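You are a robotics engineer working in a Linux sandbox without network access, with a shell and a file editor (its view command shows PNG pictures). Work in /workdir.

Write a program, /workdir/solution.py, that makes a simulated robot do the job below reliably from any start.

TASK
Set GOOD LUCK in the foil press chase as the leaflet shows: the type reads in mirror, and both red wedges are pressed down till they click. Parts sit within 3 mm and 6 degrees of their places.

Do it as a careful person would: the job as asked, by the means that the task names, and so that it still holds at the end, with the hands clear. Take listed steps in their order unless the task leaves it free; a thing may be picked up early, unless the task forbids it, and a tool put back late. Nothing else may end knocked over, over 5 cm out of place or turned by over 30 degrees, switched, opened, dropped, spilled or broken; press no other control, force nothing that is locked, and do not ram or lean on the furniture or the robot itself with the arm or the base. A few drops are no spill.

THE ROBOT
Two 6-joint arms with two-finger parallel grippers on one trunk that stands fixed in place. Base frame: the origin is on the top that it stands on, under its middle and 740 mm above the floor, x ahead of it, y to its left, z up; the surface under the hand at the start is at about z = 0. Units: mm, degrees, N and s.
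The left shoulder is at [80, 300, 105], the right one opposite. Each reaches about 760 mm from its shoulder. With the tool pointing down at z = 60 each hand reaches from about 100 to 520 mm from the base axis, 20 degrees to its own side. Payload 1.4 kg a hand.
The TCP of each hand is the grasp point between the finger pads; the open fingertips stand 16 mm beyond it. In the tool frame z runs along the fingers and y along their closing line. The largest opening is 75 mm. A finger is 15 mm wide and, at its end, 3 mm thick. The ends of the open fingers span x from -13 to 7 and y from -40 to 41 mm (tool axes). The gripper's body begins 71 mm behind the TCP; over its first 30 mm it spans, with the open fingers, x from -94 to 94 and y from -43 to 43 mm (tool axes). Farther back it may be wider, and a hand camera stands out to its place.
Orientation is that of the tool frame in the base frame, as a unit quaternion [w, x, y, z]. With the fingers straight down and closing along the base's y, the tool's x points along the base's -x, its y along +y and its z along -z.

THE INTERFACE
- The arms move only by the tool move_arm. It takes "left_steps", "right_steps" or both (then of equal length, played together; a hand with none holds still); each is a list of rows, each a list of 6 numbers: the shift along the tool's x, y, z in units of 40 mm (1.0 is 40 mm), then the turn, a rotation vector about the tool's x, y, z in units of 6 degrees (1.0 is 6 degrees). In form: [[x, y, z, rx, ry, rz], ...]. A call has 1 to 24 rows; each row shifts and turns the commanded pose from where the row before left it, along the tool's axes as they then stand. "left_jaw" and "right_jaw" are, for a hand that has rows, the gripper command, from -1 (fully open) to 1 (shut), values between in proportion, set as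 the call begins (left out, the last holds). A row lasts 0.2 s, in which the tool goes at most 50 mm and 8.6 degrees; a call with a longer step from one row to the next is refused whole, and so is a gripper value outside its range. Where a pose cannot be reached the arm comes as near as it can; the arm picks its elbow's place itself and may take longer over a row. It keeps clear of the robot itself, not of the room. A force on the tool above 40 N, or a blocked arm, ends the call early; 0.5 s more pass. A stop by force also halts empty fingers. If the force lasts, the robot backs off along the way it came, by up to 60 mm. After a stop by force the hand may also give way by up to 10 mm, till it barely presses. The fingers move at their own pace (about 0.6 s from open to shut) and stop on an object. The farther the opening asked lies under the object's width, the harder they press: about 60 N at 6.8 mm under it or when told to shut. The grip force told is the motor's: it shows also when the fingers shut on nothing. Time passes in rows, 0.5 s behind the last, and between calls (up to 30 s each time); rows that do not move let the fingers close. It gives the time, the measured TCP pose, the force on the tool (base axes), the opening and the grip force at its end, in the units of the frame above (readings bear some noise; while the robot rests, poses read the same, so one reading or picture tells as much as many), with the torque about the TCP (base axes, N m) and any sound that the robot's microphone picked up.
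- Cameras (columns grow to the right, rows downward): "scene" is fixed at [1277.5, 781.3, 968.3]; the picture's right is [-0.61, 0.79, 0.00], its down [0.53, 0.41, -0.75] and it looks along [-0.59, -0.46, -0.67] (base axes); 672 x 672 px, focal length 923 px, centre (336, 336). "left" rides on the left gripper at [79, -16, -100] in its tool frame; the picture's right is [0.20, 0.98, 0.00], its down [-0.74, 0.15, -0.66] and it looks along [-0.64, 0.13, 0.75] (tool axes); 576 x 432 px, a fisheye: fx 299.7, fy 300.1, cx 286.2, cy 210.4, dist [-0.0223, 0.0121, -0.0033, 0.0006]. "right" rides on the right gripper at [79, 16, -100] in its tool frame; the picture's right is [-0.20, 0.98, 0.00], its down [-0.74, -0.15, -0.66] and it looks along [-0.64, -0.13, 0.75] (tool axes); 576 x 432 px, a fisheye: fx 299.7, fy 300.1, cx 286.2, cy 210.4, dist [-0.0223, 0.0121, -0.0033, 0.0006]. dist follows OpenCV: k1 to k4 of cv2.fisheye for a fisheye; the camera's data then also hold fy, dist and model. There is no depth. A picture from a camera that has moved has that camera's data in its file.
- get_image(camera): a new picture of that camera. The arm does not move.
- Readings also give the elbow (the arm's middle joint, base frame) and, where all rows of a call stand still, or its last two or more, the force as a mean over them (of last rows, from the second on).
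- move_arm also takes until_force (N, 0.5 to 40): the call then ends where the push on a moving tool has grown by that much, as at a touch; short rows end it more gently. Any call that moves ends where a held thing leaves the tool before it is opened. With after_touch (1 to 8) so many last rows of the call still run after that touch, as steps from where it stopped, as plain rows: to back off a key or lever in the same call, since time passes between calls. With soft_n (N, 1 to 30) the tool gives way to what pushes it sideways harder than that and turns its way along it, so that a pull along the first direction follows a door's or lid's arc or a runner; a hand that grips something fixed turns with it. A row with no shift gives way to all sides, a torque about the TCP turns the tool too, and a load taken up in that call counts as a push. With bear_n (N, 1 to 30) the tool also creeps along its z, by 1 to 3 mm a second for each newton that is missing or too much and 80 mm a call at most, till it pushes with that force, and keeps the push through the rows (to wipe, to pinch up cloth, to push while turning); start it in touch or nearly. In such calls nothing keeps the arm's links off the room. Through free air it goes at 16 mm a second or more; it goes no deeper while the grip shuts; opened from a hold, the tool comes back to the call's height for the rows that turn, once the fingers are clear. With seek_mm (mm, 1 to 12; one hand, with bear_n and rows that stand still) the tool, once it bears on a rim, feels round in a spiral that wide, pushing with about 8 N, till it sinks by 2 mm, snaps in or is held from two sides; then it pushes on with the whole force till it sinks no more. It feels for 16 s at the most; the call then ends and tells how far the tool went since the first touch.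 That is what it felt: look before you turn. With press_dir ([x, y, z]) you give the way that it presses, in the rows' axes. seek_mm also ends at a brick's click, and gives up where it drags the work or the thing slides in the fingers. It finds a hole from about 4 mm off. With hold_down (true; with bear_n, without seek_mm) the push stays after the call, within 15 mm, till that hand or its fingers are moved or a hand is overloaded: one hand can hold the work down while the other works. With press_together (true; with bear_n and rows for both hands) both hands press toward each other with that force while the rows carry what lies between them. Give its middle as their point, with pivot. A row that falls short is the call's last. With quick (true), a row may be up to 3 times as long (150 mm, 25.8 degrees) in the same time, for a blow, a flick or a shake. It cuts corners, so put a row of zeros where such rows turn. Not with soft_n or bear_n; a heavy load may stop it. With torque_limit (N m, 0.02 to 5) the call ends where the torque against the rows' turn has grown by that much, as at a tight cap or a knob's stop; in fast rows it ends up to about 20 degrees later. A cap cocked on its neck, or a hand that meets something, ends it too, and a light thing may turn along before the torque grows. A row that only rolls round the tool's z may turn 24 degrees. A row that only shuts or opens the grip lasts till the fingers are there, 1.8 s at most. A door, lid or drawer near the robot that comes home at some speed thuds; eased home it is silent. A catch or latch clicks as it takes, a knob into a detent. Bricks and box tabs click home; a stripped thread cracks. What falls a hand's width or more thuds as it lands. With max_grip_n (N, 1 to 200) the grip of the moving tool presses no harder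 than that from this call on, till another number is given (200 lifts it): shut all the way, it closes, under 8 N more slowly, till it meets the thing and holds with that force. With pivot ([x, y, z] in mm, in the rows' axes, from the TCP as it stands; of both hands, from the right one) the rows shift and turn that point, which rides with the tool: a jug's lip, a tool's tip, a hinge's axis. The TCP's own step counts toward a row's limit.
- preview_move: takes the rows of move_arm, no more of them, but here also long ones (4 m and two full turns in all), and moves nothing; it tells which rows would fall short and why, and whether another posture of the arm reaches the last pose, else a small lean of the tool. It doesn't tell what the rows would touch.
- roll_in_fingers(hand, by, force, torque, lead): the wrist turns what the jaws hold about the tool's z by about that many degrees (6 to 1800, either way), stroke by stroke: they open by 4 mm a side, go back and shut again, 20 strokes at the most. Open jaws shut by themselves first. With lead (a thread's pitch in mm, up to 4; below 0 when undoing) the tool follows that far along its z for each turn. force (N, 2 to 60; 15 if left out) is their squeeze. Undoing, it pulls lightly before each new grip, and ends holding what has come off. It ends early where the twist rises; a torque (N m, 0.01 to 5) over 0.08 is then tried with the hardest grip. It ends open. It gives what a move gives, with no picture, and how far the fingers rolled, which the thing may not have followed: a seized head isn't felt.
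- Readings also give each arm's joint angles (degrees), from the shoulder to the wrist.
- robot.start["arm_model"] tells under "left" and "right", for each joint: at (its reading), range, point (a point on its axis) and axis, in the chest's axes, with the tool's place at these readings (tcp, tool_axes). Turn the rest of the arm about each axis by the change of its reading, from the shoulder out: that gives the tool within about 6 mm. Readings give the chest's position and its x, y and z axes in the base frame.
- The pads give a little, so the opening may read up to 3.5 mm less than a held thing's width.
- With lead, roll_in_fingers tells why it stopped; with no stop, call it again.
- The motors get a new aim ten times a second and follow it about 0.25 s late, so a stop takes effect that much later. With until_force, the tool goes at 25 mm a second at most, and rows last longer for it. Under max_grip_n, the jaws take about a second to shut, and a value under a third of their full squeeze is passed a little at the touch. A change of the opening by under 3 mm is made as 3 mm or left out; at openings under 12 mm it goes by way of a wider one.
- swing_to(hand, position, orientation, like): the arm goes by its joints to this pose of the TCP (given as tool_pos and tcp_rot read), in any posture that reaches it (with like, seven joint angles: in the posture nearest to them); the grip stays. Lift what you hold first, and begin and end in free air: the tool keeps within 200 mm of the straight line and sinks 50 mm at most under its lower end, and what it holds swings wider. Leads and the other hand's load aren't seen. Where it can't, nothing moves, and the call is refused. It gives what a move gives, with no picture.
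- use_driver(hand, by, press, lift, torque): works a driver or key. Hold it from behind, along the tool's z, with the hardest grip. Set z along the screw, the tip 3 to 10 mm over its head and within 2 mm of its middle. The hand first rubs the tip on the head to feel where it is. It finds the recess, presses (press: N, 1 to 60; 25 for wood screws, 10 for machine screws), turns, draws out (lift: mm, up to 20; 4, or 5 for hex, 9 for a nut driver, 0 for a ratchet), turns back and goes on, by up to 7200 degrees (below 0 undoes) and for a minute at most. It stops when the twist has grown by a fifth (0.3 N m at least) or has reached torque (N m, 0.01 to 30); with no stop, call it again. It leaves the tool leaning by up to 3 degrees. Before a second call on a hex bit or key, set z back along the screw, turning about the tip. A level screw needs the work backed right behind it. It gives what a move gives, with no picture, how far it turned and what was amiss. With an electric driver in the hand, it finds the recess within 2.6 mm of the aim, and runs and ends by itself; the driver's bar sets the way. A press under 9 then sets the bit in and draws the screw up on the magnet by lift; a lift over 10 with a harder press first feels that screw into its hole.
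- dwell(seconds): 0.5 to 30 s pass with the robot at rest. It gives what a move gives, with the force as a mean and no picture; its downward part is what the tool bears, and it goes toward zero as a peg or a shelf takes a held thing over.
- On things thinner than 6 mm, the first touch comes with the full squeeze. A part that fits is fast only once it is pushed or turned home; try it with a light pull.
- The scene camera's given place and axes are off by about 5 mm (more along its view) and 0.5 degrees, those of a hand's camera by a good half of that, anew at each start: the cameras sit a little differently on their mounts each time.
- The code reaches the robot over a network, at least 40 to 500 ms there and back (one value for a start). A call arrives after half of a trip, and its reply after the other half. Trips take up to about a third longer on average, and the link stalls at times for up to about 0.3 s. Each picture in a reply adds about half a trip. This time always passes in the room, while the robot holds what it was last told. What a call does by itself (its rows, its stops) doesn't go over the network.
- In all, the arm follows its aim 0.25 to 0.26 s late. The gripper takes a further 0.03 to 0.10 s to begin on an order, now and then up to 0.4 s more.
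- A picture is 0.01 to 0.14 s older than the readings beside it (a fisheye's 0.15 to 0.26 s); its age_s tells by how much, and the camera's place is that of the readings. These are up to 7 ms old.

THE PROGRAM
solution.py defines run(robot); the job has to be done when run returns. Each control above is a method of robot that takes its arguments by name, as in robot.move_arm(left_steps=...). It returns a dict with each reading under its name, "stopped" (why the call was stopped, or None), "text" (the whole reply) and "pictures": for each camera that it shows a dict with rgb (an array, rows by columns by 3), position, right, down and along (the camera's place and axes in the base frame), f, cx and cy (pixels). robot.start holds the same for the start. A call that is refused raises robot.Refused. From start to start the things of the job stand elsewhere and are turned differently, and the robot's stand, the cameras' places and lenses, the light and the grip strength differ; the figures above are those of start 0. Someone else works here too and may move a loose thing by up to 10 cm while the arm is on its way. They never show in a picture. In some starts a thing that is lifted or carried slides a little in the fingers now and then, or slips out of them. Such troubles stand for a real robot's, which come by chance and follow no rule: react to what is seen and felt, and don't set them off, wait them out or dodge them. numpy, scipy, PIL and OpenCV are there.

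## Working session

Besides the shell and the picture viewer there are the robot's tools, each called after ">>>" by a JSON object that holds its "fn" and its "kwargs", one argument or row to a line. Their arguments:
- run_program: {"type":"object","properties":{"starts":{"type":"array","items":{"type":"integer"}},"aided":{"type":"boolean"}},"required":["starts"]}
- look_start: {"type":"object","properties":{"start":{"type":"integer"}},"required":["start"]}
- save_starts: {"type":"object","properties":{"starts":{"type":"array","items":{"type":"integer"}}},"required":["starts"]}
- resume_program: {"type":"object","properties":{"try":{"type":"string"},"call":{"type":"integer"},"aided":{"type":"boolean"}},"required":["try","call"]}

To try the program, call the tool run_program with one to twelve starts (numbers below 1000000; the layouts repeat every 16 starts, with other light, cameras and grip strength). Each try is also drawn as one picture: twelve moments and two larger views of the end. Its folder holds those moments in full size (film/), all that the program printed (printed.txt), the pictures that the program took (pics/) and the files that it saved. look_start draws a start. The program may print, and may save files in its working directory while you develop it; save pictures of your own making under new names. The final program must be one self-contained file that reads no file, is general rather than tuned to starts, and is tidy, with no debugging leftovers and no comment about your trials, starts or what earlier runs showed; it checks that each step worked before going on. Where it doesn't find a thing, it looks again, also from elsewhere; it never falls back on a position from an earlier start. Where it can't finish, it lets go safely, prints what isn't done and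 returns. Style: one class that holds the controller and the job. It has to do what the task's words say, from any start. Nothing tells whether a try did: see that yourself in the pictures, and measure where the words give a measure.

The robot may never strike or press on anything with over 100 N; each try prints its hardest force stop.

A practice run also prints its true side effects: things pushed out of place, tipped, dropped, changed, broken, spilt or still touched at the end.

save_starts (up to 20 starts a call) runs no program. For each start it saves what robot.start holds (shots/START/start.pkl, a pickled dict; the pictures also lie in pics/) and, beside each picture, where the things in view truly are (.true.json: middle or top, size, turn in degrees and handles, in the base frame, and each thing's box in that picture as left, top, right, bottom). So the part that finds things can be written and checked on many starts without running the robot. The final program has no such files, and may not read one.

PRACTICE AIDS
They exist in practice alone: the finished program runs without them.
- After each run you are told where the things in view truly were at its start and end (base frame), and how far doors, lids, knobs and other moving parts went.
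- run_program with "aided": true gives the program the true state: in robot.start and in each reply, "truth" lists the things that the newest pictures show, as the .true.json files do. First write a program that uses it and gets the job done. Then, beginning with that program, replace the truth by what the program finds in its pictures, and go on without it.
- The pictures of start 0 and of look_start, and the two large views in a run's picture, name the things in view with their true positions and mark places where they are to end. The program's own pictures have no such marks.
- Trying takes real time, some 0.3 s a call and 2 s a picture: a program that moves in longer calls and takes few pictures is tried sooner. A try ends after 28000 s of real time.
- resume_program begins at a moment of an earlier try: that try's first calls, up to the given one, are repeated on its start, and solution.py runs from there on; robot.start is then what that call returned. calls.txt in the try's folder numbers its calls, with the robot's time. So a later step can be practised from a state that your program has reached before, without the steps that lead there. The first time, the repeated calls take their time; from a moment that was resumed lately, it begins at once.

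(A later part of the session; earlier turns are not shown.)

>>> {"fn": "run_program", "kwargs": {
  "starts": [212,213,214,215,216,217,218,219,220,221,222,223]
}}

```text
start 212: the program ran to its end; ended at 1402 s after 827 calls; force stops 0; side effects: none; picture: runs/057_start212/film.png
truly, at the start (base frame, mm): line spacing bar middle [396.0, 107.0, 5.0], turned -113.0 degrees; end spacer middle [396.0, -4.0, 10.0], turned 131.0 degrees; letter g type block middle [275.0, 236.0, 12.0], turned 126.0 degrees; letter o type block middle [159.0, 38.0, 12.0], turned -68.0 degrees; letter o type block middle [408.0, -172.0, 12.0], turned -121.0 degrees; letter d type block middle [199.0, 179.0, 12.0], turned -172.0 degrees; end spacer middle [329.0, -351.0, 10.0], turned -62.0 degrees; letter l type block middle [412.0, 341.0, 12.0], turned -129.0 degrees; letter u type block middle [75.0, -100.0, 12.0], turned 82.0 degrees; letter c type block middle [227.0, 390.0, 12.0], turned 118.0 degrees; letter k type block middle [358.0, 283.0, 12.0], turned 129.0 degrees; locking wedge middle [382.0, -255.0, 7.0], turned -71.0 degrees; locking wedge middle [470.0, -304.0, 7.0], turned -70.0 degrees; letter t type block middle [310.0, -220.0, 12.0], turned -94.0 degrees; letter e type block middle [250.0, 160.0, 12.0], turned -90.0 degrees; leaflet middle [584.0, 68.0, 133.0], turned -98.0 degrees
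truly, at the end (base frame, mm): line spacing bar middle [285.0, 0.0, 11.0], turned -90.0 degrees; end spacer middle [307.0, -52.0, 16.0], turned -90.0 degrees; letter g type block middle [307.0, -35.0, 18.0], turned -90.0 degrees; letter o type block middle [307.0, 10.0, 18.0], turned 90.0 degrees; letter o type block middle [307.0, -13.0, 18.0], turned -90.0 degrees; letter d type block middle [307.0, 32.0, 18.0], turned -90.0 degrees; end spacer middle [263.0, -52.0, 16.0], turned 90.0 degrees; letter l type block middle [263.0, -37.0, 18.0], turned -90.0 degrees; letter u type block middle [263.0, -15.0, 18.0], turned -90.0 degrees; letter c type block middle [263.0, 7.0, 18.0], turned -90.0 degrees; letter k type block middle [263.0, 31.0, 18.0], turned -90.0 degrees; locking wedge middle [307.0, 51.0, 17.0], turned 90.0 degrees; locking wedge middle [263.0, 51.0, 17.0], turned -90.0 degrees; letter t type block middle [310.0, -220.0, 12.0], turned -94.0 degrees; letter e type block middle [250.0, 160.0, 12.0], turned -90.0 degrees; leaflet middle [584.0, 68.0, 133.0], turned -98.0 degrees
Trouble with the bar: it was not found.
Trouble with the O: the O slipped out of the fingers.
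GOOD LUCK is set, and both wedges have clicked.

start 213: the program ran to its end; ended at 891 s after 514 calls; force stops 0; side effects: none; picture: runs/057_start213/film.png
truly, at the start (base frame, mm): line spacing bar middle [435.0, 276.0, 5.0], turned -69.0 degrees; end spacer middle [461.0, -74.0, 10.0], turned 178.0 degrees; letter g type block middle [332.0, 164.0, 12.0], turned -175.0 degrees; letter o type block middle [432.0, 89.0, 12.0], turned -143.0 degrees; letter o type block middle [428.0, 19.0, 12.0], turned -8.0 degrees; letter d type block middle [450.0, 152.0, 12.0], turned 134.0 degrees; end spacer middle [323.0, -114.0, 10.0], turned 35.0 degrees; letter l type block middle [130.0, 30.0, 12.0], turned -72.0 degrees; letter u type block middle [180.0, -312.0, 12.0], turned -125.0 degrees; letter c type block middle [343.0, 306.0, 12.0], turned -61.0 degrees; letter k type block middle [208.0, 275.0, 12.0], turned 107.0 degrees; locking wedge middle [383.0, 105.0, 7.0], turned 79.0 degrees; locking wedge middle [376.0, 16.0, 7.0], turned 32.0 degrees; letter t type block middle [310.0, -170.0, 12.0], turned -94.0 degrees; letter e type block middle [250.0, 210.0, 12.0], turned -90.0 degrees; leaflet middle [605.0, 23.0, 133.0], turned -97.0 degrees
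truly, at the end (base frame, mm): line spacing bar middle [285.0, 50.0, 11.0], turned -90.0 degrees; end spacer middle [263.0, -2.0, 16.0], turned 90.0 degrees; letter g type block middle [307.0, 15.0, 18.0], turned -90.0 degrees; letter o type block middle [307.0, 60.0, 18.0], turned 90.0 degrees; letter o type block middle [307.0, 37.0, 18.0], turned 90.0 degrees; letter d type block middle [307.0, 82.0, 18.0], turned -90.0 degrees; end spacer middle [307.0, -2.0, 16.0], turned 90.0 degrees; letter l type block middle [263.0, 13.0, 18.0], turned -90.0 degrees; letter u type block middle [263.0, 35.0, 18.0], turned -90.0 degrees; letter c type block middle [263.0, 57.0, 18.0], turned -90.0 degrees; letter k type block middle [263.0, 81.0, 18.0], turned -90.0 degrees; locking wedge middle [263.0, 101.0, 17.0], turned 90.0 degrees; locking wedge middle [307.0, 101.0, 17.0], turned 89.0 degrees; letter e type block middle [250.0, 210.0, 12.0], turned -90.0 degrees; letter t type block middle [310.0, -170.0, 12.0], turned -94.0 degrees
GOOD LUCK is set, and both wedges have clicked.

start 214: the program ran to its end; ended at 910 s after 498 calls; force stops 0; side effects: none; picture: runs/057_start214/film.png
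truly, at the start (base frame, mm): line spacing bar middle [126.0, -69.0, 5.0], turned 91.0 degrees; end spacer middle [373.0, -320.0, 10.0], turned -36.0 degrees; letter g type block middle [330.0, -336.0, 12.0], turned 103.0 degrees; letter o type block middle [300.0, 166.0, 12.0], turned -97.0 degrees; letter o type block middle [217.0, -102.0, 12.0], turned -66.0 degrees; letter d type block middle [261.0, -463.0, 12.0], turned 83.0 degrees; end spacer middle [142.0, -241.0, 10.0], turned -102.0 degrees; letter l type block middle [391.0, -147.0, 12.0], turned -136.0 degrees; letter u type block middle [442.0, -254.0, 12.0], turned -41.0 degrees; letter c type block middle [138.0, 68.0, 12.0], turned 83.0 degrees; letter k type block middle [204.0, -37.0, 12.0], turned 148.0 degrees; locking wedge middle [426.0, -374.0, 7.0], turned 112.0 degrees; locking wedge middle [199.0, -548.0, 7.0], turned 119.0 degrees; letter t type block middle [310.0, -420.0, 12.0], turned -94.0 degrees; leaflet middle [611.0, -250.0, 133.0], turned -78.0 degrees; letter e type block middle [250.0, -40.0, 12.0], turned -90.0 degrees
truly, at the end (base frame, mm): line spacing bar middle [285.0, -200.0, 11.0], turned 90.0 degrees; end spacer middle [307.0, -252.0, 16.0], turned -90.0 degrees; letter g type block middle [307.0, -235.0, 18.0], turned -90.0 degrees; letter o type block middle [307.0, -190.0, 18.0], turned -90.0 degrees; letter o type block middle [307.0, -213.0, 18.0], turned -90.0 degrees; letter d type block middle [307.0, -168.0, 18.0], turned -90.0 degrees; end spacer middle [263.0, -252.0, 16.0], turned -90.0 degrees; letter l type block middle [263.0, -237.0, 18.0], turned -90.0 degrees; letter u type block middle [263.0, -215.0, 18.0], turned -90.0 degrees; letter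 c type block middle [263.0, -193.0, 18.0], turned -90.0 degrees; letter k type block middle [263.0, -169.0, 18.0], turned -90.0 degrees; locking wedge middle [307.0, -149.0, 17.0], turned 90.0 degrees; locking wedge middle [263.0, -149.0, 17.0], turned 90.0 degrees; letter t type block middle [310.0, -420.0, 12.0], turned -94.0 degrees; letter e type block middle [250.0, -40.0, 12.0], turned -90.0 degrees; leaflet middle [611.0, -250.0, 133.0], turned -78.0 degrees
GOOD LUCK is set, and both wedges have clicked.

start 215: the program ran to its end; ended at 825 s after 539 calls; force stops 0; side effects: none; picture: runs/057_start215/film.png
truly, at the start (base frame, mm): line spacing bar middle [424.0, 496.0, 5.0], turned -135.0 degrees; end spacer middle [414.0, -17.0, 10.0], turned 5.0 degrees; letter g type block middle [154.0, 171.0, 12.0], turned -42.0 degrees; letter o type block middle [412.0, 124.0, 12.0], turned -165.0 degrees; letter d type block middle [335.0, -30.0, 12.0], turned -80.0 degrees; end spacer middle [243.0, -208.0, 10.0], turned 147.0 degrees; letter l type block middle [418.0, 245.0, 12.0], turned 2.0 degrees; letter u type block middle [165.0, -199.0, 12.0], turned 5.0 degrees; letter c type block middle [361.0, 242.0, 12.0], turned 175.0 degrees; letter k type block middle [284.0, 392.0, 12.0], turned 56.0 degrees; locking wedge middle [423.0, 58.0, 7.0], turned 58.0 degrees; locking wedge middle [408.0, 191.0, 7.0], turned 66.0 degrees; letter e type block middle [250.0, 260.0, 12.0], turned -90.0 degrees; letter t type block middle [310.0, -120.0, 12.0], turned -94.0 degrees; leaflet middle [572.0, 133.0, 133.0], turned -93.0 degrees
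truly, at the end (base frame, mm): line spacing bar middle [285.0, 100.0, 11.0], turned 90.0 degrees; end spacer middle [307.0, 48.0, 16.0], turned 90.0 degrees; letter g type block middle [307.0, 65.0, 18.0], turned -90.0 degrees; letter o type block middle [307.0, 87.0, 18.0], turned 90.0 degrees; letter o type block middle [307.0, 110.0, 18.0], turned 90.0 degrees; letter d type block middle [307.0, 133.0, 18.0], turned -90.0 degrees; end spacer middle [263.0, 48.0, 16.0], turned -90.0 degrees; letter l type block middle [263.0, 63.0, 18.0], turned -90.0 degrees; letter u type block middle [263.0, 85.0, 18.0], turned -90.0 degrees; letter c type block middle [263.0, 107.0, 18.0], turned -90.0 degrees; letter k type block middle [263.0, 131.0, 18.0], turned -90.0 degrees; locking wedge middle [307.0, 151.0, 17.0], turned 90.0 degrees; locking wedge middle [263.0, 151.0, 17.0], turned 90.0 degrees; letter e type block middle [250.0, 260.0, 12.0], turned -90.0 degrees; letter t type block middle [310.0, -120.0, 12.0], turned -94.0 degrees; leaflet middle [572.0, 133.0, 133.0], turned -93.0 degrees
Trouble with the O: out of reach.
GOOD LUCK is set, and both wedges have clicked.

start 216: the program ran to its end; ended at 974 s after 503 calls; force stops 0; side effects: none; picture: runs/057_start216/film.png
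truly, at the start (base frame, mm): line spacing bar middle [126.0, 181.0, 5.0], turned 173.0 degrees; end spacer middle [305.0, -271.0, 10.0], turned 123.0 degrees; letter g type block middle [384.0, -1.0, 12.0], turned -71.0 degrees; letter o type block middle [420.0, 396.0, 12.0], turned 61.0 degrees; letter o type block middle [375.0, 163.0, 12.0], turned -89.0 degrees; letter d type block middle [179.0, 101.0, 12.0], turned 161.0 degrees; end spacer middle [109.0, -169.0, 10.0], turned -147.0 degrees; letter l type block middle [223.0, 355.0, 12.0], turned 104.0 degrees; letter u type block middle [310.0, -89.0, 12.0], turned 169.0 degrees; letter c type block middle [365.0, 388.0, 12.0], turned 105.0 degrees; letter k type block middle [354.0, 260.0, 12.0], turned 20.0 degrees; locking wedge middle [174.0, -180.0, 7.0], turned -24.0 degrees; locking wedge middle [400.0, -119.0, 7.0], turned 19.0 degrees; letter t type block middle [310.0, -170.0, 12.0], turned -94.0 degrees; letter e type block middle [250.0, 210.0, 12.0], turned -90.0 degrees; leaflet middle [610.0, 58.0, 133.0], turned -90.0 degrees
truly, at the end (base frame, mm): line spacing bar middle [285.0, 50.0, 11.0], turned 90.0 degrees; end spacer middle [263.0, -2.0, 16.0], turned -90.0 degrees; letter g type block middle [307.0, 15.0, 18.0], turned -90.0 degrees; letter o type block middle [307.0, 60.0, 18.0], turned -90.0 degrees; letter o type block middle [307.0, 37.0, 18.0], turned -90.0 degrees; letter d type block middle [307.0, 82.0, 18.0], turned -90.0 degrees; end spacer middle [307.0, -2.0, 16.0], turned -90.0 degrees; letter l type block middle [263.0, 13.0, 18.0], turned -90.0 degrees; letter u type block middle [263.0, 35.0, 18.0], turned -90.0 degrees; letter c type block middle [263.0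, 57.0, 18.0], turned -90.0 degrees; letter k type block middle [263.0, 81.0, 18.0], turned -90.0 degrees; locking wedge middle [263.0, 101.0, 17.0], turned -90.0 degrees; locking wedge middle [307.0, 101.0, 17.0], turned 90.0 degrees; letter e type block middle [250.0, 210.0, 12.0], turned -90.0 degrees; letter t type block middle [310.0, -170.0, 12.0], turned -94.0 degrees; leaflet middle [610.0, 58.0, 133.0], turned -90.0 degrees
Trouble with the bar: out of reach.
Trouble with the L: the L slipped out of the fingers.
GOOD LUCK is set, and both wedges have clicked.

start 217: the program ran to its end; ended at 888 s after 515 calls; force stops 0; side effects: none; picture: runs/057_start217/film.png
truly, at the start (base frame, mm): line spacing bar middle [300.0, 310.0, 5.0], turned -39.0 degrees; end spacer middle [405.0, -100.0, 10.0], turned 138.0 degrees; letter g type block middle [421.0, 309.0, 12.0], turned 90.0 degrees; letter o type block middle [150.0, 22.0, 12.0], turned -2.0 degrees; letter o type block middle [403.0, -355.0, 12.0], turned 93.0 degrees; letter d type block middle [149.0, 87.0, 12.0], turned -24.0 degrees; end spacer middle [280.0, -296.0, 10.0], turned 39.0 degrees; letter l type block middle [95.0, 151.0, 12.0], turned 24.0 degrees; letter u type block middle [422.0, -195.0, 12.0], turned -52.0 degrees; letter c type block middle [156.0, 225.0, 12.0], turned 83.0 degrees; letter k type block middle [482.0, 220.0, 12.0], turned -47.0 degrees; locking wedge middle [188.0, 150.0, 7.0], turned 11.0 degrees; locking wedge middle [279.0, -139.0, 7.0], turned 61.0 degrees; letter t type block middle [310.0, -220.0, 12.0], turned -94.0 degrees; letter e type block middle [250.0, 160.0, 12.0], turned -90.0 degrees; leaflet middle [596.0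, -89.0, 133.0], turned -91.0 degrees
truly, at the end (base frame, mm): line spacing bar middle [285.0, 0.0, 11.0], turned -90.0 degrees; end spacer middle [263.0, -52.0, 16.0], turned -90.0 degrees; letter g type block middle [307.0, -35.0, 18.0], turned -90.0 degrees; letter o type block middle [307.0, -13.0, 18.0], turned 90.0 degrees; letter o type block middle [307.0, 10.0, 18.0], turned -90.0 degrees; letter d type block middle [307.0, 32.0, 18.0], turned -90.0 degrees; end spacer middle [307.0, -52.0, 16.0], turned 90.0 degrees; letter l type block middle [263.0, -37.0, 18.0], turned -90.0 degrees; letter u type block middle [263.0, -15.0, 18.0], turned -90.0 degrees; letter c type block middle [263.0, 7.0, 18.0], turned -90.0 degrees; letter k type block middle [263.0, 31.0, 18.0], turned -90.0 degrees; locking wedge middle [263.0, 51.0, 17.0], turned 90.0 degrees; locking wedge middle [307.0, 51.0, 17.0], turned -90.0 degrees; letter t type block middle [310.0, -220.0, 12.0], turned -94.0 degrees; letter e type block middle [250.0, 160.0, 12.0], turned -90.0 degrees; leaflet middle [596.0, -89.0, 133.0], turned -91.0 degrees
Trouble with the L: the L slipped out of the fingers.
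Trouble with the C: the C slipped out of the fingers.
GOOD LUCK is set, and both wedges have clicked.

start 218: the program ran to its end; ended at 830 s after 538 calls; force stops 0; side effects: none; picture: runs/057_start218/film.png
truly, at the start (base frame, mm): line spacing bar middle [154.0, 209.0, 5.0], turned 66.0 degrees; end spacer middle [235.0, -243.0, 10.0], turned -150.0 degrees; letter g type block middle [462.0, -47.0, 12.0], turned -24.0 degrees; letter o type block middle [378.0, -13.0, 12.0], turned -111.0 degrees; letter o type block middle [306.0, -333.0, 12.0], turned -131.0 degrees; letter d type block middle [81.0, -58.0, 12.0], turned 113.0 degrees; end spacer middle [410.0, -297.0, 10.0], turned -148.0 degrees; letter l type block middle [425.0, -1.0, 12.0], turned 88.0 degrees; letter u type block middle [369.0, -130.0, 12.0], turned -48.0 degrees; letter c type block middle [405.0, 118.0, 12.0], turned 6.0 degrees; letter k type block middle [189.0, 1.0, 12.0], turned -166.0 degrees; locking wedge middle [240.0, -133.0, 7.0], turned 167.0 degrees; locking wedge middle [194.0, -194.0, 7.0], turned 21.0 degrees; letter t type block middle [310.0, -220.0, 12.0], turned -94.0 degrees; letter e type block middle [250.0, 160.0, 12.0], turned -90.0 degrees; leaflet middle [610.0, 50.0, 133.0], turned -86.0 degrees
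truly, at the end (base frame, mm): line spacing bar middle [285.0, 0.0, 11.0], turned -90.0 degrees; end spacer middle [307.0, -52.0, 16.0], turned -90.0 degrees; letter g type block middle [307.0, -35.0, 18.0], turned -90.0 degrees; letter o type block middle [307.0, 10.0, 18.0], turned -90.0 degrees; letter o type block middle [307.0, -13.0, 18.0], turned -90.0 degrees; letter d type block middle [307.0, 33.0, 18.0], turned -91.0 degrees; end spacer middle [263.0, -52.0, 16.0], turned -90.0 degrees; letter l type block middle [263.0, -37.0, 18.0], turned -90.0 degrees; letter u type block middle [263.0, -15.0, 18.0], turned -90.0 degrees; letter c type block middle [263.0, 7.0, 18.0], turned -90.0 degrees; letter k type block middle [263.0, 31.0, 18.0], turned -90.0 degrees; locking wedge middle [263.0, 51.0, 17.0], turned 90.0 degrees; locking wedge middle [307.0, 51.0, 17.0], turned -90.0 degrees; letter t type block middle [310.0, -220.0, 12.0], turned -94.0 degrees; letter e type block middle [250.0, 160.0, 12.0], turned -90.0 degrees; leaflet middle [610.0, 50.0, 133.0], turned -86.0 degrees
GOOD LUCK is set, and both wedges have clicked.

start 219: the program ran to its end; ended at 877 s after 543 calls; force stops 0; side effects: none; picture: runs/057_start219/film.png
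truly, at the start (base frame, mm): line spacing bar middle [178.0, -62.0, 5.0], turned -174.0 degrees; end spacer middle [466.0, -27.0, 10.0], turned -71.0 degrees; letter g type block middle [194.0, -144.0, 12.0], turned -107.0 degrees; letter o type block middle [390.0, -17.0, 12.0], turned -51.0 degrees; letter o type block middle [337.0, -9.0, 12.0], turned -87.0 degrees; letter d type block middle [611.0, -202.0, 12.0], turned -56.0 degrees; end spacer middle [665.0, -62.0, 10.0], turned -62.0 degrees; letter l type block middle [302.0, -203.0, 12.0], turned 14.0 degrees; letter u type block middle [480.0, -264.0, 12.0], turned 45.0 degrees; letter c type block middle [165.0, 1.0, 12.0], turned -120.0 degrees; letter k type block middle [415.0, -266.0, 12.0], turned 82.0 degrees; locking wedge middle [541.0, -19.0, 7.0], turned 99.0 degrees; locking wedge middle [560.0, -119.0, 7.0], turned -54.0 degrees; leaflet middle [472.0, 169.0, 133.0], turned 8.0 degrees; letter e type block middle [240.0, -150.0, 12.0], turned 0.0 degrees; letter t type block middle [620.0, -90.0, 12.0], turned -4.0 degrees
truly, at the end (base frame, mm): line spacing bar middle [400.0, -115.0, 11.0], turned -180.0 degrees; end spacer middle [452.0, -93.0, 16.0], turned 180.0 degrees; letter g type block middle [435.0, -93.0, 18.0], turned 0.0 degrees; letter o type block middle [413.0, -93.0, 18.0], turned 0.0 degrees; letter o type block middle [390.0, -93.0, 18.0], turned 180.0 degrees; letter d type block middle [368.0, -93.0, 18.0], turned 0.0 degrees; end spacer middle [452.0, -137.0, 16.0], turned 0.0 degrees; letter l type block middle [437.0, -137.0, 18.0], turned 0.0 degrees; letter u type block middle [415.0, -137.0, 18.0], turned 0.0 degrees; letter c type block middle [393.0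, -137.0, 18.0], turned 0.0 degrees; letter k type block middle [369.0, -137.0, 18.0], turned 0.0 degrees; locking wedge middle [349.0, -137.0, 17.0], turned -179.0 degrees; locking wedge middle [349.0, -93.0, 17.0], turned -180.0 degrees; letter e type block middle [240.0, -150.0, 12.0], turned 0.0 degrees; leaflet middle [472.0, 169.0, 133.0], turned 8.0 degrees; leaflet middle [400.0, 621.0, 133.0], turned -180.0 degrees
GOOD LUCK is set, and both wedges have clicked.

start 220: the program ran to its end; ended at 3969 s after 2316 calls; force stops 0; side effects: none; picture: runs/057_start220/film.png
truly, at the start (base frame, mm): line spacing bar middle [194.0, 108.0, 5.0], turned -89.0 degrees; end spacer middle [258.0, -254.0, 10.0], turned 103.0 degrees; letter g type block middle [123.0, 125.0, 12.0], turned 86.0 degrees; letter o type block middle [380.0, 276.0, 12.0], turned -63.0 degrees; letter o type block middle [336.0, -297.0, 12.0], turned 175.0 degrees; end spacer middle [305.0, 143.0, 10.0], turned 33.0 degrees; letter l type block middle [226.0, -210.0, 12.0], turned -44.0 degrees; letter u type block middle [392.0, -2.0, 12.0], turned -164.0 degrees; letter c type block middle [139.0, 198.0, 12.0], turned -12.0 degrees; letter k type block middle [223.0, 328.0, 12.0], turned -169.0 degrees; locking wedge middle [378.0, -102.0, 7.0], turned 116.0 degrees; locking wedge middle [352.0, -193.0, 7.0], turned 171.0 degrees; letter t type block middle [310.0, -220.0, 12.0], turned -94.0 degrees; letter e type block middle [250.0, 160.0, 12.0], turned -90.0 degrees; leaflet middle [554.0, 3.0, 133.0], turned -83.0 degrees
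truly, at the end (base frame, mm): line spacing bar middle [285.0, 0.0, 11.0], turned -90.0 degrees; end spacer middle [307.0, 52.0, 16.0], turned 90.0 degrees; letter d type block middle [300.0, -61.0, 29.0], turned 2.0 degrees; end spacer middle [263.0, 52.0, 16.0], turned -90.0 degrees; letter l type block middle [307.0, 37.0, 18.0], turned 90.0 degrees; letter c type block middle [307.0, -7.0, 18.0], turned 90.0 degrees; letter k type block middle [307.0, -31.0, 18.0], turned 91.0 degrees; locking wedge middle [263.0, -36.0, 17.0], turned 90.0 degrees; locking wedge middle [263.0, -50.0, 17.0], turned -90.0 degrees; letter t type block middle [310.0, -220.0, 12.0], turned -94.0 degrees; letter e type block middle [250.0, 160.0, 12.0], turned -90.0 degrees; leaflet middle [554.0, 3.0, 133.0], turned -83.0 degrees
Trouble with the spacer: the spacer slipped out of the fingers.
Trouble with the spacer: no free way.
Trouble with the spacer: no free way.
Trouble with the spacer: no free way.
Trouble with the spacer: no free way.
Trouble with the spacer: it is out of reach.
Trouble with the D: it was not seen in its seat.
Trouble with the D: it was not found.
Trouble with the U: the U slipped out of the fingers.
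Trouble with the C: it was not seen in its seat.
Trouble with the C: it was not found.
Trouble with the C: it was not found.
Trouble with the K: out of reach.
Trouble with the wedge: it was not seen in its seat.
Trouble with the wedge: it would not go in.
Trouble with the wedge: the wedge slipped out of the fingers.
Trouble with the wedge: it was not seen in its seat.
Trouble with the wedge: it did not click.
Trouble with the wedge: it was not seen in its seat.
Trouble with the wedge: it lies in the chase where no hand can take it.
Trouble with the wedge: it was not found.
Trouble with the wedge: it was not found.
Trouble with the wedge: it was not found.
Trouble with the wedge: it was not found.
Trouble with the wedge: it was not found.
Trouble with the wedge: it was not found.
Stopped: the wedge: it was not seen in its seat, it would not go in, the wedge slipped out of the fingers, it did not click, it lies in the chase where no hand can take it, it was not found
Not done: wedge, wedge

start 221: the program ran to its end; ended at 951 s after 572 calls; force stops 0; side effects: none; picture: runs/057_start221/film.png
truly, at the start (base frame, mm): line spacing bar middle [589.0, 315.0, 5.0], turned -9.0 degrees; end spacer middle [309.0, 220.0, 10.0], turned 20.0 degrees; letter g type block middle [514.0, 72.0, 12.0], turned 160.0 degrees; letter o type block middle [449.0, 331.0, 12.0], turned -107.0 degrees; letter o type block middle [471.0, 287.0, 12.0], turned 73.0 degrees; letter d type block middle [230.0, 323.0, 12.0], turned 87.0 degrees; end spacer middle [307.0, 115.0, 10.0], turned 172.0 degrees; letter l type block middle [659.0, 187.0, 12.0], turned 104.0 degrees; letter u type block middle [65.0, 123.0, 12.0], turned -174.0 degrees; letter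 c type block middle [753.0, 182.0, 12.0], turned 179.0 degrees; letter k type block middle [711.0, 153.0, 12.0], turned 99.0 degrees; locking wedge middle [113.0, 43.0, 7.0], turned 131.0 degrees; locking wedge middle [137.0, 183.0, 7.0], turned -154.0 degrees; leaflet middle [440.0, -133.0, 133.0], turned 171.0 degrees; letter t type block middle [230.0, 140.0, 12.0], turned 176.0 degrees; letter e type block middle [610.0, 200.0, 12.0], turned 180.0 degrees
truly, at the end (base frame, mm): line spacing bar middle [450.0, 165.0, 11.0], turned 0.0 degrees; end spacer middle [398.0, 187.0, 16.0], turned 0.0 degrees; letter g type block middle [415.0, 143.0, 18.0], turned 180.0 degrees; letter o type block middle [460.0, 143.0, 18.0], turned 180.0 degrees; letter o type block middle [437.0, 143.0, 18.0], turned 180.0 degrees; letter d type block middle [482.0, 143.0, 18.0], turned 180.0 degrees; end spacer middle [398.0, 143.0, 16.0], turned 180.0 degrees; letter l type block middle [413.0, 187.0, 18.0], turned -180.0 degrees; letter u type block middle [435.0, 187.0, 18.0], turned -180.0 degrees; letter c type block middle [457.0, 187.0, 18.0], turned -180.0 degrees; letter k type block middle [481.0, 187.0, 18.0], turned 180.0 degrees; locking wedge middle [501.0, 187.0, 17.0], turned -180.0 degrees; locking wedge middle [501.0, 143.0, 17.0], turned 0.0 degrees; letter t type block middle [230.0, 140.0, 12.0], turned 176.0 degrees; leaflet middle [440.0, -133.0, 133.0], turned 171.0 degrees; leaflet middle [450.0, -571.0, 133.0], turned 0.0 degrees
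Trouble with the C: the arm fell short.
Trouble with the wedge: the wedge slipped out of the fingers.
GOOD LUCK is set, and both wedges have clicked.

start 222: the program ran to its end; ended at 1029 s after 670 calls; force stops 0; side effects: none; picture: runs/057_start222/film.png
truly, at the start (base frame, mm): line spacing bar middle [349.0, 146.0, 5.0], turned -41.0 degrees; end spacer middle [371.0, -109.0, 10.0], turned -30.0 degrees; letter g type block middle [111.0, 228.0, 12.0], turned -72.0 degrees; letter o type block middle [403.0, -10.0, 12.0], turned -4.0 degrees; letter o type block middle [138.0, 2.0, 12.0], turned 105.0 degrees; letter d type block middle [356.0, -356.0, 12.0], turned -68.0 degrees; end spacer middle [139.0, -90.0, 10.0], turned 17.0 degrees; letter l type block middle [251.0, -168.0, 12.0], turned -148.0 degrees; letter u type block middle [424.0, -295.0, 12.0], turned -10.0 degrees; letter c type block middle [145.0, 104.0, 12.0], turned -117.0 degrees; letter k type block middle [258.0, 325.0, 12.0], turned 90.0 degrees; locking wedge middle [244.0, -353.0, 7.0], turned -91.0 degrees; locking wedge middle [372.0, -57.0, 7.0], turned -69.0 degrees; letter t type block middle [260.0, -220.0, 12.0], turned -94.0 degrees; letter e type block middle [200.0, 160.0, 12.0], turned -90.0 degrees; leaflet middle [562.0, 49.0, 133.0], turned -97.0 degrees
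truly, at the end (base frame, mm): line spacing bar middle [235.0, 0.0, 11.0], turned -90.0 degrees; end spacer middle [213.0, -52.0, 16.0], turned 90.0 degrees; letter g type block middle [257.0, -35.0, 18.0], turned -90.0 degrees; letter o type block middle [257.0, -13.0, 18.0], turned 90.0 degrees; letter o type block middle [257.0, 10.0, 18.0], turned 90.0 degrees; letter d type block middle [257.0, 32.0, 18.0], turned -90.0 degrees; end spacer middle [257.0, -52.0, 16.0], turned 90.0 degrees; letter l type block middle [213.0, -37.0, 18.0], turned -90.0 degrees; letter u type block middle [213.0, -15.0, 18.0], turned -90.0 degrees; letter c type block middle [213.0, 7.0, 18.0], turned -90.0 degrees; letter k type block middle [213.0, 31.0, 18.0], turned -90.0 degrees; locking wedge middle [213.0, 51.0, 17.0], turned 90.0 degrees; locking wedge middle [257.0, 51.0, 17.0], turned 90.0 degrees; letter t type block middle [260.0, -220.0, 12.0], turned -94.0 degrees; letter e type block middle [200.0, 160.0, 12.0], turned -90.0 degrees; leaflet middle [562.0, 49.0, 133.0], turned -97.0 degrees
Trouble with the D: the D slipped out of the fingers.
Trouble with the L: the L slipped out of the fingers.
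Trouble with the K: the K slipped out of the fingers.
GOOD LUCK is set, and both wedges have clicked.

start 223: the program ran to its end; ended at 883 s after 490 calls; force stops 0; side effects: none; picture: runs/057_start223/film.png
truly, at the start (base frame, mm): line spacing bar middle [115.0, 16.0, 5.0], turned 54.0 degrees; end spacer middle [279.0, -355.0, 10.0], turned -145.0 degrees; letter g type block middle [412.0, 287.0, 12.0], turned -77.0 degrees; letter o type block middle [393.0, -88.0, 12.0], turned -145.0 degrees; letter o type block middle [394.0, 216.0, 12.0], turned -173.0 degrees; letter d type block middle [280.0, -165.0, 12.0], turned 86.0 degrees; end spacer middle [351.0, -273.0, 10.0], turned 1.0 degrees; letter l type block middle [434.0, 103.0, 12.0], turned 174.0 degrees; letter u type block middle [487.0, -214.0, 12.0], turned 141.0 degrees; letter c type block middle [359.0, -9.0, 12.0], turned 8.0 degrees; letter k type block middle [108.0, 131.0, 12.0], turned -48.0 degrees; locking wedge middle [439.0, -11.0, 7.0], turned -115.0 degrees; locking wedge middle [313.0, 148.0, 7.0], turned -155.0 degrees; letter t type block middle [310.0, -220.0, 12.0], turned -94.0 degrees; letter e type block middle [250.0, 160.0, 12.0], turned -90.0 degrees; leaflet middle [577.0, 70.0, 133.0], turned -89.0 degrees
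truly, at the end (base frame, mm): line spacing bar middle [285.0, 0.0, 11.0], turned 90.0 degrees; end spacer middle [263.0, -52.0, 16.0], turned -90.0 degrees; letter g type block middle [307.0, -35.0, 18.0], turned -90.0 degrees; letter o type block middle [307.0, -13.0, 18.0], turned -90.0 degrees; letter o type block middle [307.0, 10.0, 18.0], turned 90.0 degrees; letter d type block middle [307.0, 32.0, 18.0], turned -90.0 degrees; end spacer middle [307.0, -52.0, 16.0], turned 90.0 degrees; letter l type block middle [263.0, -37.0, 18.0], turned -90.0 degrees; letter u type block middle [263.0, -15.0, 18.0], turned -90.0 degrees; letter c type block middle [264.0, 7.0, 18.0], turned -90.0 degrees; letter k type block middle [263.0, 31.0, 18.0], turned -90.0 degrees; locking wedge middle [307.0, 51.0, 17.0], turned 90.0 degrees; locking wedge middle [263.0, 51.0, 17.0], turned 90.0 degrees; letter t type block middle [310.0, -220.0, 12.0], turned -94.0 degrees; letter e type block middle [250.0, 160.0, 12.0], turned -90.0 degrees; leaflet middle [577.0, 70.0, 133.0], turned -89.0 degrees
GOOD LUCK is set, and both wedges have clicked.
```

View /workdir/runs/057_start220/film.png

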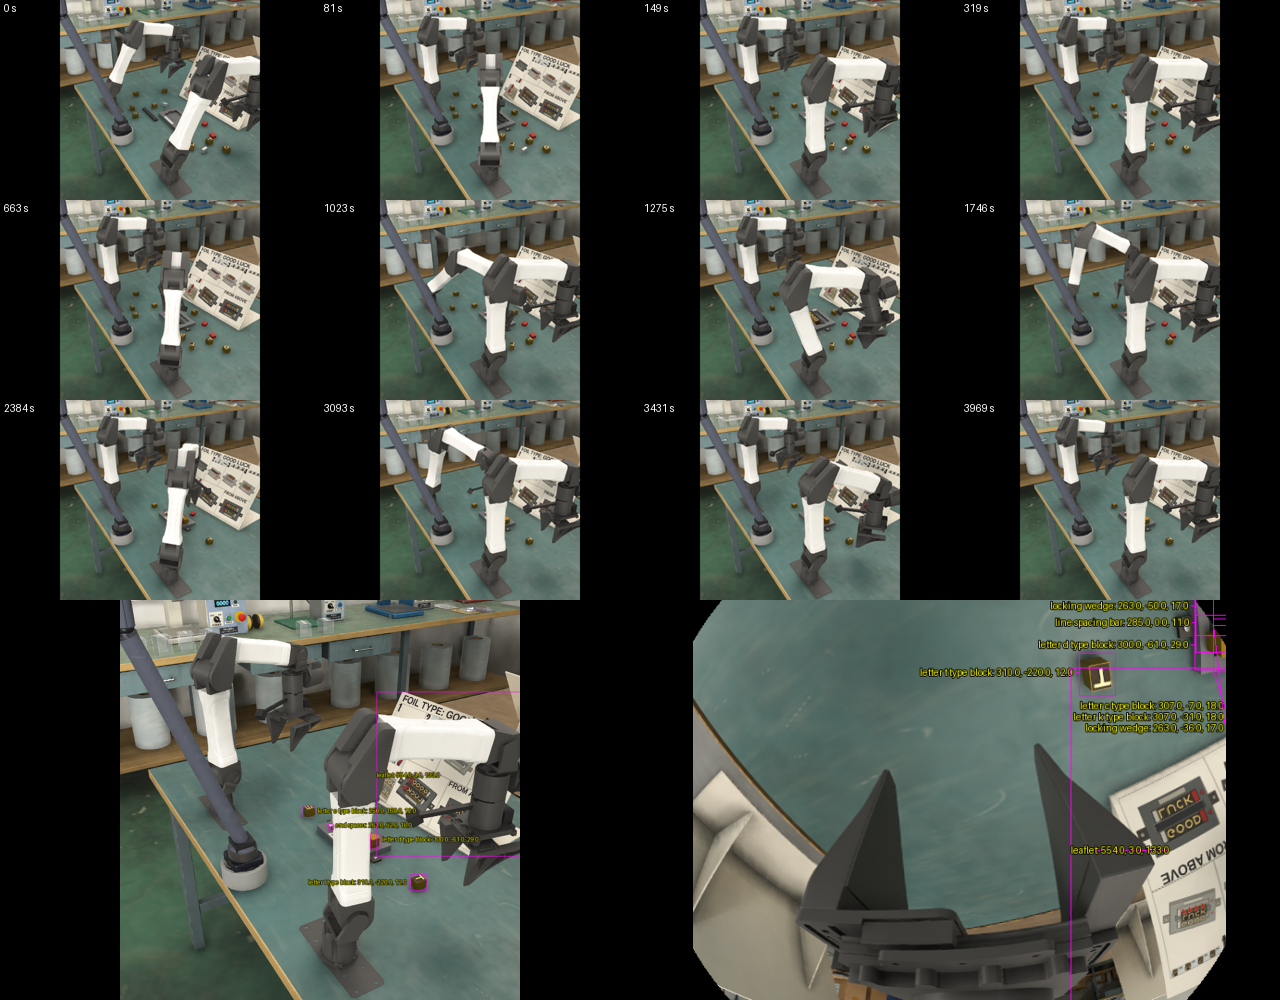

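```bash
cd /workdir && cmp solution.py dev/final_056.py && echo same; ls runs/057_start220/pics | head -12; head -12 runs/057_start220/calls.txt; cat src/d_vision2.py
```

```text
same
000_left.json
000_left.png
000_right.json
000_right.png
000_scene.json
000_scene.png
001_left.json
001_left.png
002_right.json
002_right.png
003_scene.json
003_scene.png
1 0.1 s get_image
2 0.4 s get_image
3 0.7 s get_image
4 8.1 s move_arm
5 11.6 s move_arm
6 11.7 s get_image
7 15.4 s preview_move
8 17.7 s move_arm
9 17.8 s get_image
10 19.6 s preview_move
11 22.4 s move_arm
12 22.7 s get_image
def cover_balls(view, balls):
    """Takes what the balls hide out of the view."""
    points = carry(invert(view.pose), balls[:, :3])
    for point, radius in zip(points, balls[:, 3]):
        if point[2] > 0 and np.linalg.norm(point) > radius:
            size = np.linalg.norm(project(view, point + radius * unit(np.cross(point, X))) - project(view, point))
            cv2.circle(view.clear, project(view, point).clip(-3000, 3000).astype(int), int(1.1 * size) + 2, 0, -1)


def tints(view):
    return np.log(cv2.GaussianBlur(view.image, (0, 0), 0.8) + 12)


def find_fixture(view, shape):
    """Looks all over the bench for the chase or the leaflet. Returns the best fit, if it is good."""
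    step, yaw_step = shape.grain
    places = np.stack(np.meshgrid(np.arange(120, 760, step), np.arange(-480, 480, step), 0), -1).reshape(-1, 3)
    image, guesses = np.dstack([tints(view), view.clear]).astype(np.float32), []
    for yaw in range(0, 360, yaw_step):
        points = places[:, None] + carry(turn(Z, yaw), shape.pairs[:, :2].reshape(-1, 3))
        colours = sample(image, pixels_of(view, np.eye(4), points), cv2.INTER_NEAREST)
        first, second = colours[:, ::2], colours[:, 1::2]
        agree = ((first - second)[..., :3] * shape.pairs[:, 2]).sum(-1).clip(-1, 1)
        shown = first[..., 3] * second[..., 3]
        scores = (agree * shown).mean(1) / np.sqrt(shown.mean(1) + 0.05)
        guesses.append((scores.max(), shift(*places[scores.argmax()]) @ turn(Z, yaw)))
    poses = [pose @ turn(Z, share * yaw_step) for _, pose in sorted(guesses, key=lambda guess: -guess[0])[:8]
             for share in (-0.6, -0.4, -0.2, 0, 0.2, 0.4, 0.6)]
    fits = [refine(view, shape, pose, (20, 20, 12, 1, 1, 5), reaches=(6, 4, 3, 2))
            for _, pose in search(view, shape, poses, 20, stride=2)[:4]]
    best = max(filter(None, fits), key=lambda fit: fit.count, default=None)
    return best if best and best.quality > 0.62 and best.count > 45 else None


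def in_range(view, points):
    """Whether parts at these points would be near enough, and seen steeply enough, to be told."""
    return np.linalg.norm(points - view.pose[:3, 3], axis=-1) < min(380, 2.3 * (view.pose[2, 3] - 12))


def is_close(view, point):
    """Whether a part at this point is seen so well that it can't be mistaken."""
    return np.linalg.norm(point - view.pose[:3, 3]) < min(290, 1.6 * (view.pose[2, 3] - 12))


def find_spots(view, covers, chase=None):
    """Patches on the bench, or else on the chase, with the colour of a part, as (kind, point) pairs."""
    step = 2.5
    ground = np.stack(np.meshgrid(*(view.pose[:2, 3:] + np.arange(-380, 380, step)), 12), -1)[:, :, 0]
    pixels = pixels_of(view, np.eye(4), ground)
    clear = view.clear & (silhouette(view, *chase) if chase else 1)
    for pose, solids in view.blockers + covers:
        clear &= 1 - silhouette(view, pose, solids, 3)
    shown = (sample(clear, pixels, cv2.INTER_NEAREST) > 0) & (np.linalg.norm(ground - view.pose[:3, 3], axis=-1) < 460)
    if shown.sum() < 500:
        return []
    tint = sample(tints(view), pixels, cv2.INTER_LINEAR) @ np.c_[RED / 0.7, WARM / 0.7, LIGHT]
    bench = np.median(tint[shown & (tint[..., 0] <= np.percentile(tint[shown, 0], 60))], axis=0)
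    tint = np.where(shown[..., None], tint - bench, 0)
    around = (cv2.medianBlur((128 + 100 * tint).clip(0, 255).astype(np.uint8), 35) - 128.0) / 100
    red, warm, light = np.moveaxis(tint - around, -1, 0)
    wedge = red > 0.65
    brass = (warm > 0.5) & (cv2.dilate(wedge.astype(np.uint8), np.ones((5, 5))) == 0)
    grey = (red > (-0.2 if chase else 0.06)) & (cv2.dilate((wedge | brass).astype(np.uint8), np.ones((7, 7))) == 0)
    spots = []
    for kind, mask, size, fill in (("wedge", wedge, 9, 0.3), ("type", brass, 11, 0.4),
                                   ("spacer", grey & (light > 0.2), 9, 0.2), ("bar", grey & (light < -0.3), 41, 0.09)):
        share = cv2.GaussianBlur(cv2.blur(np.float32(mask & shown), (size, size)), (0, 0), size / 6)
        peaks = (share == cv2.dilate(share, np.ones((size + 2, size + 2)))) & (share > fill)
        for point in ground[peaks & (around[..., 0] < 0.12) & in_range(view, ground)]:
            if all(np.linalg.norm(point - other) > step * size for name, other in spots if name == kind):
                spots.append((kind, point))
    return spots


def match_letters(view, pose, slack):
    """Compares the face of a block at about this pose with every letter: (score, name, pose), the best first."""
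    half = np.array(PATTERNS["O"].shape[::-1]) // 2 + round(slack / GRAIN)
    points = np.stack(np.meshgrid(*[np.arange(-n, n + 1) * GRAIN for n in half], FACE), -1)[:, :, 0]
    patch = sample(view.image, pixels_of(view, pose, points), cv2.INTER_LINEAR) @ np.float32(GOLD)
    found = []
    for name, pattern in PATTERNS.items():
        _, score, _, spot = cv2.minMaxLoc(cv2.matchTemplate(patch, pattern, cv2.TM_CCOEFF_NORMED))
        found.append((score, name, pose @ shift(*(np.array(spot) - round(slack / GRAIN)) * GRAIN)))
    return sorted(found, key=lambda hit: -hit[0])


# How far a good fit may still be off: as a share of its range, and in three shifts and three turns.
FIT_ERRORS = {"chase": (0.001, [0.1] * 3 + [0.08] * 3), "leaflet": (0.01, [2] * 3 + [0.7] * 3),
              "bar": (0.03, [0.7] * 3 + [3, 3, 0.5]), "small": (0.015, [0.4] * 3 + [3, 3, 1])}


def pixel_size(view, point):
    return np.linalg.norm(point - view.pose[:3, 3]) / view.focal[0]


def best_fit(view, shape, poses, slack, spread, others, prior=None, tries=3, axes=np.eye(4), least=0.45, test=bool):
    """Searches within `slack` mm of the poses, and fits the most promising ones. None if none fits."""
    radius = int(np.clip(slack / pixel_size(view, carry(poses[0], shape.middle)), 2, 70))
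    fits = []
    for _, pose in search(view, shape, poses, radius, others, stride=1 + (radius > 14))[:tries]:
        fit = refine(view, shape, pose, spread, prior, axes, others,
                     reaches=(7, 5, 3, 2, 2) if radius > 30 else (3, 2, 2))
        if fit and test(fit):
            fit.score = max([score for score, _ in search(view, shape, [fit.pose], 0, others)], default=0)
            fit.worth = fit.score + fit.quality
            fits.append(fit)
    fit = max(fits, key=lambda fit: fit.worth, default=None)
    least *= 0.7 if shape.kind == "spacer" and is_shaded(view, poses[0], shape) else 1
    return fit if fit and fit.quality > 0.5 and fit.score > least else None


def likelier(fit, rival):
    """A fit, unless its rival is plainly better."""
    return rival if rival and (not fit or rival.worth > fit.worth + 0.15) else fit


def reads_as(view, name, pose):
    """Whether the block at this pose bears this letter, this way up."""
    score, best, angle = max((*match_letters(view, pose @ turn(Z, angle), 1.6)[0][:2], angle)
                             for angle in (0, 90, 180, 270))
    return best == name and score > 0.6 and (angle == 0 or name == "O")


def is_blank(view, shape, pose):
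    """Whether the top of a block at this pose is plain brass, without a letter."""
    flat = FACES[place_of(shape, pose)[0]]
    spots = np.array([(x, y, 0.5) for x, y in product(np.linspace(-0.3, 0.3, 7), repeat=2)]) @ flat[:3, :3] * shape.size
    light = sample(view.image, pixels_of(view, pose, spots + shape.middle)[None], cv2.INTER_LINEAR)[0] @ LIGHT
    return light.std() < 0.2 * light.mean()


def read_side(view, name, pose, on_bench, others):
    """Looks for its letter on each side of a block that the view shows. Returns the fit that has it there, or None."""
    shape = SHAPES[name]
    poses = [pose @ about(shape.middle, face @ turn(Z, yaw)) for face in FACES for yaw in (0, 90, 180, 270)]
    hits = [match_letters(view, turned, 3)[0] for turned in poses
            if turned[:3, 2] @ unit(view.pose[:3, 3] - turned[:3, 3]) > 0.3]
    least = max([0.6] + [score - 0.08 for score, _, _ in hits])
    poses, spread = [turned for score, letter, turned in hits if letter == name and score > least], (3,) * 6
    if on_bench:
        poses, spread = [lying(shape, *place_of(shape, turned)) for turned in poses], (3, 3, 0.7, 0.5, 0.5, 3)
    return best_fit(view, shape, poses, 2.5, spread, others, tries=4, least=0.35) if poses else None


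def resting_poses(shape, point):
    """The poses in which a part can lie on the bench at a point, but for those that look alike."""
    ways = {"bar": [(0, 180, 3)], "spacer": [(0, 180, 12), (1, 180, 12), (3, 180, 12)],
            "wedge": [(0, 180, 12), (1, 360, 12), (3, 360, 12), (5, 180, 12)],
            "type": [(0, 360, 9), (1, 180, 12), (3, 180, 12), (5, 180, 12)]}[shape.kind]
    return [lying(shape, face, np.r_[point[:2], yaw]) for face, span, step in ways for yaw in range(0, span, step)]


def fit_fallen(view, name, point, others):
    """Fits a part that has fallen at a spot: any way up and, near other things, also on them or tipped against them."""
    def is_likely(fit):
        points = carry(fit.pose, shape.edges[:, 0])
        if abs(min(distance(points, others), points[:, 2].min())) > 3.5 or fit.share < 0.5:
            return False
        if name not in TYPE:
            return True
        return reads_as(view, name, fit.pose) if is_upright(fit.pose) else is_blank(view, shape, fit.pose)

    shape = SHAPES[name]
    poses, slack = resting_poses(shape, point), 28 if shape.kind == "bar" else 12
    flat = best_fit(view, shape, poses, slack, (10, 10, 1, 0.5, 0.5, 10), others, tries=8, test=is_likely)
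    if distance(point[None], others) > shape.size.max() / 2 + 15:
        return flat
    pitches = (-8, -4, 0, 4, 8) if shape.kind == "bar" else (-30, -15, 0, 15, 30, 45)
    rolls = (-25, 25) if shape.kind == "bar" else (-30, -15, 15, 30, 45)
    middles = [ground_point(view, pixels_of(view, np.eye(4), point), height) for height in (13, 28)]
    poses = [shift(*middle) @ turn(Z, place[2]) @ turn(axis, angle) @ FACES[face] @ shift(*-shape.middle)
             for face, place in (place_of(shape, pose) for pose in poses)
             for axis, angles in ((Y, pitches), (X, rolls)) for angle in angles for middle in middles]
    return likelier(flat, best_fit(view, shape, poses, slack, (8, 8, 6, 8, 8, 8), others, tries=16, test=is_likely))


def recognise(view, kind, point, others):
    """Finds out what lies at a spot on the bench. Returns its name and its fit, or None."""
    spread = (10, 10, 5, 1, 1, 10)
    if kind != "type":
        fit = best_fit(view, SHAPES[kind], resting_poses(SHAPES[kind], point), 28 if kind == "bar" else 12, spread,
                       others, tries=6)
        return fit and (kind, fit)
    hits = sorted((match_letters(view, shift(*point[:2]) @ turn(Z, yaw), 9)[0] for yaw in range(0, 360, 10)),
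                  key=lambda hit: -hit[0])
    for name in dict.fromkeys(name for score, name, _ in hits[:6] if score > 0.5):
        pose = next(pose for _, other, pose in hits if other == name)
        poses = [pose @ turn(Z, yaw) for yaw in (range(0, 180, 6) if name == "O" else range(-12, 13, 6))]
        fit = best_fit(view, SHAPES[name], poses, 2.5, spread, others, tries=6 if name == "O" else 2)
        if fit and reads_as(view, name, fit.pose):
            return name, fit
    return None
```

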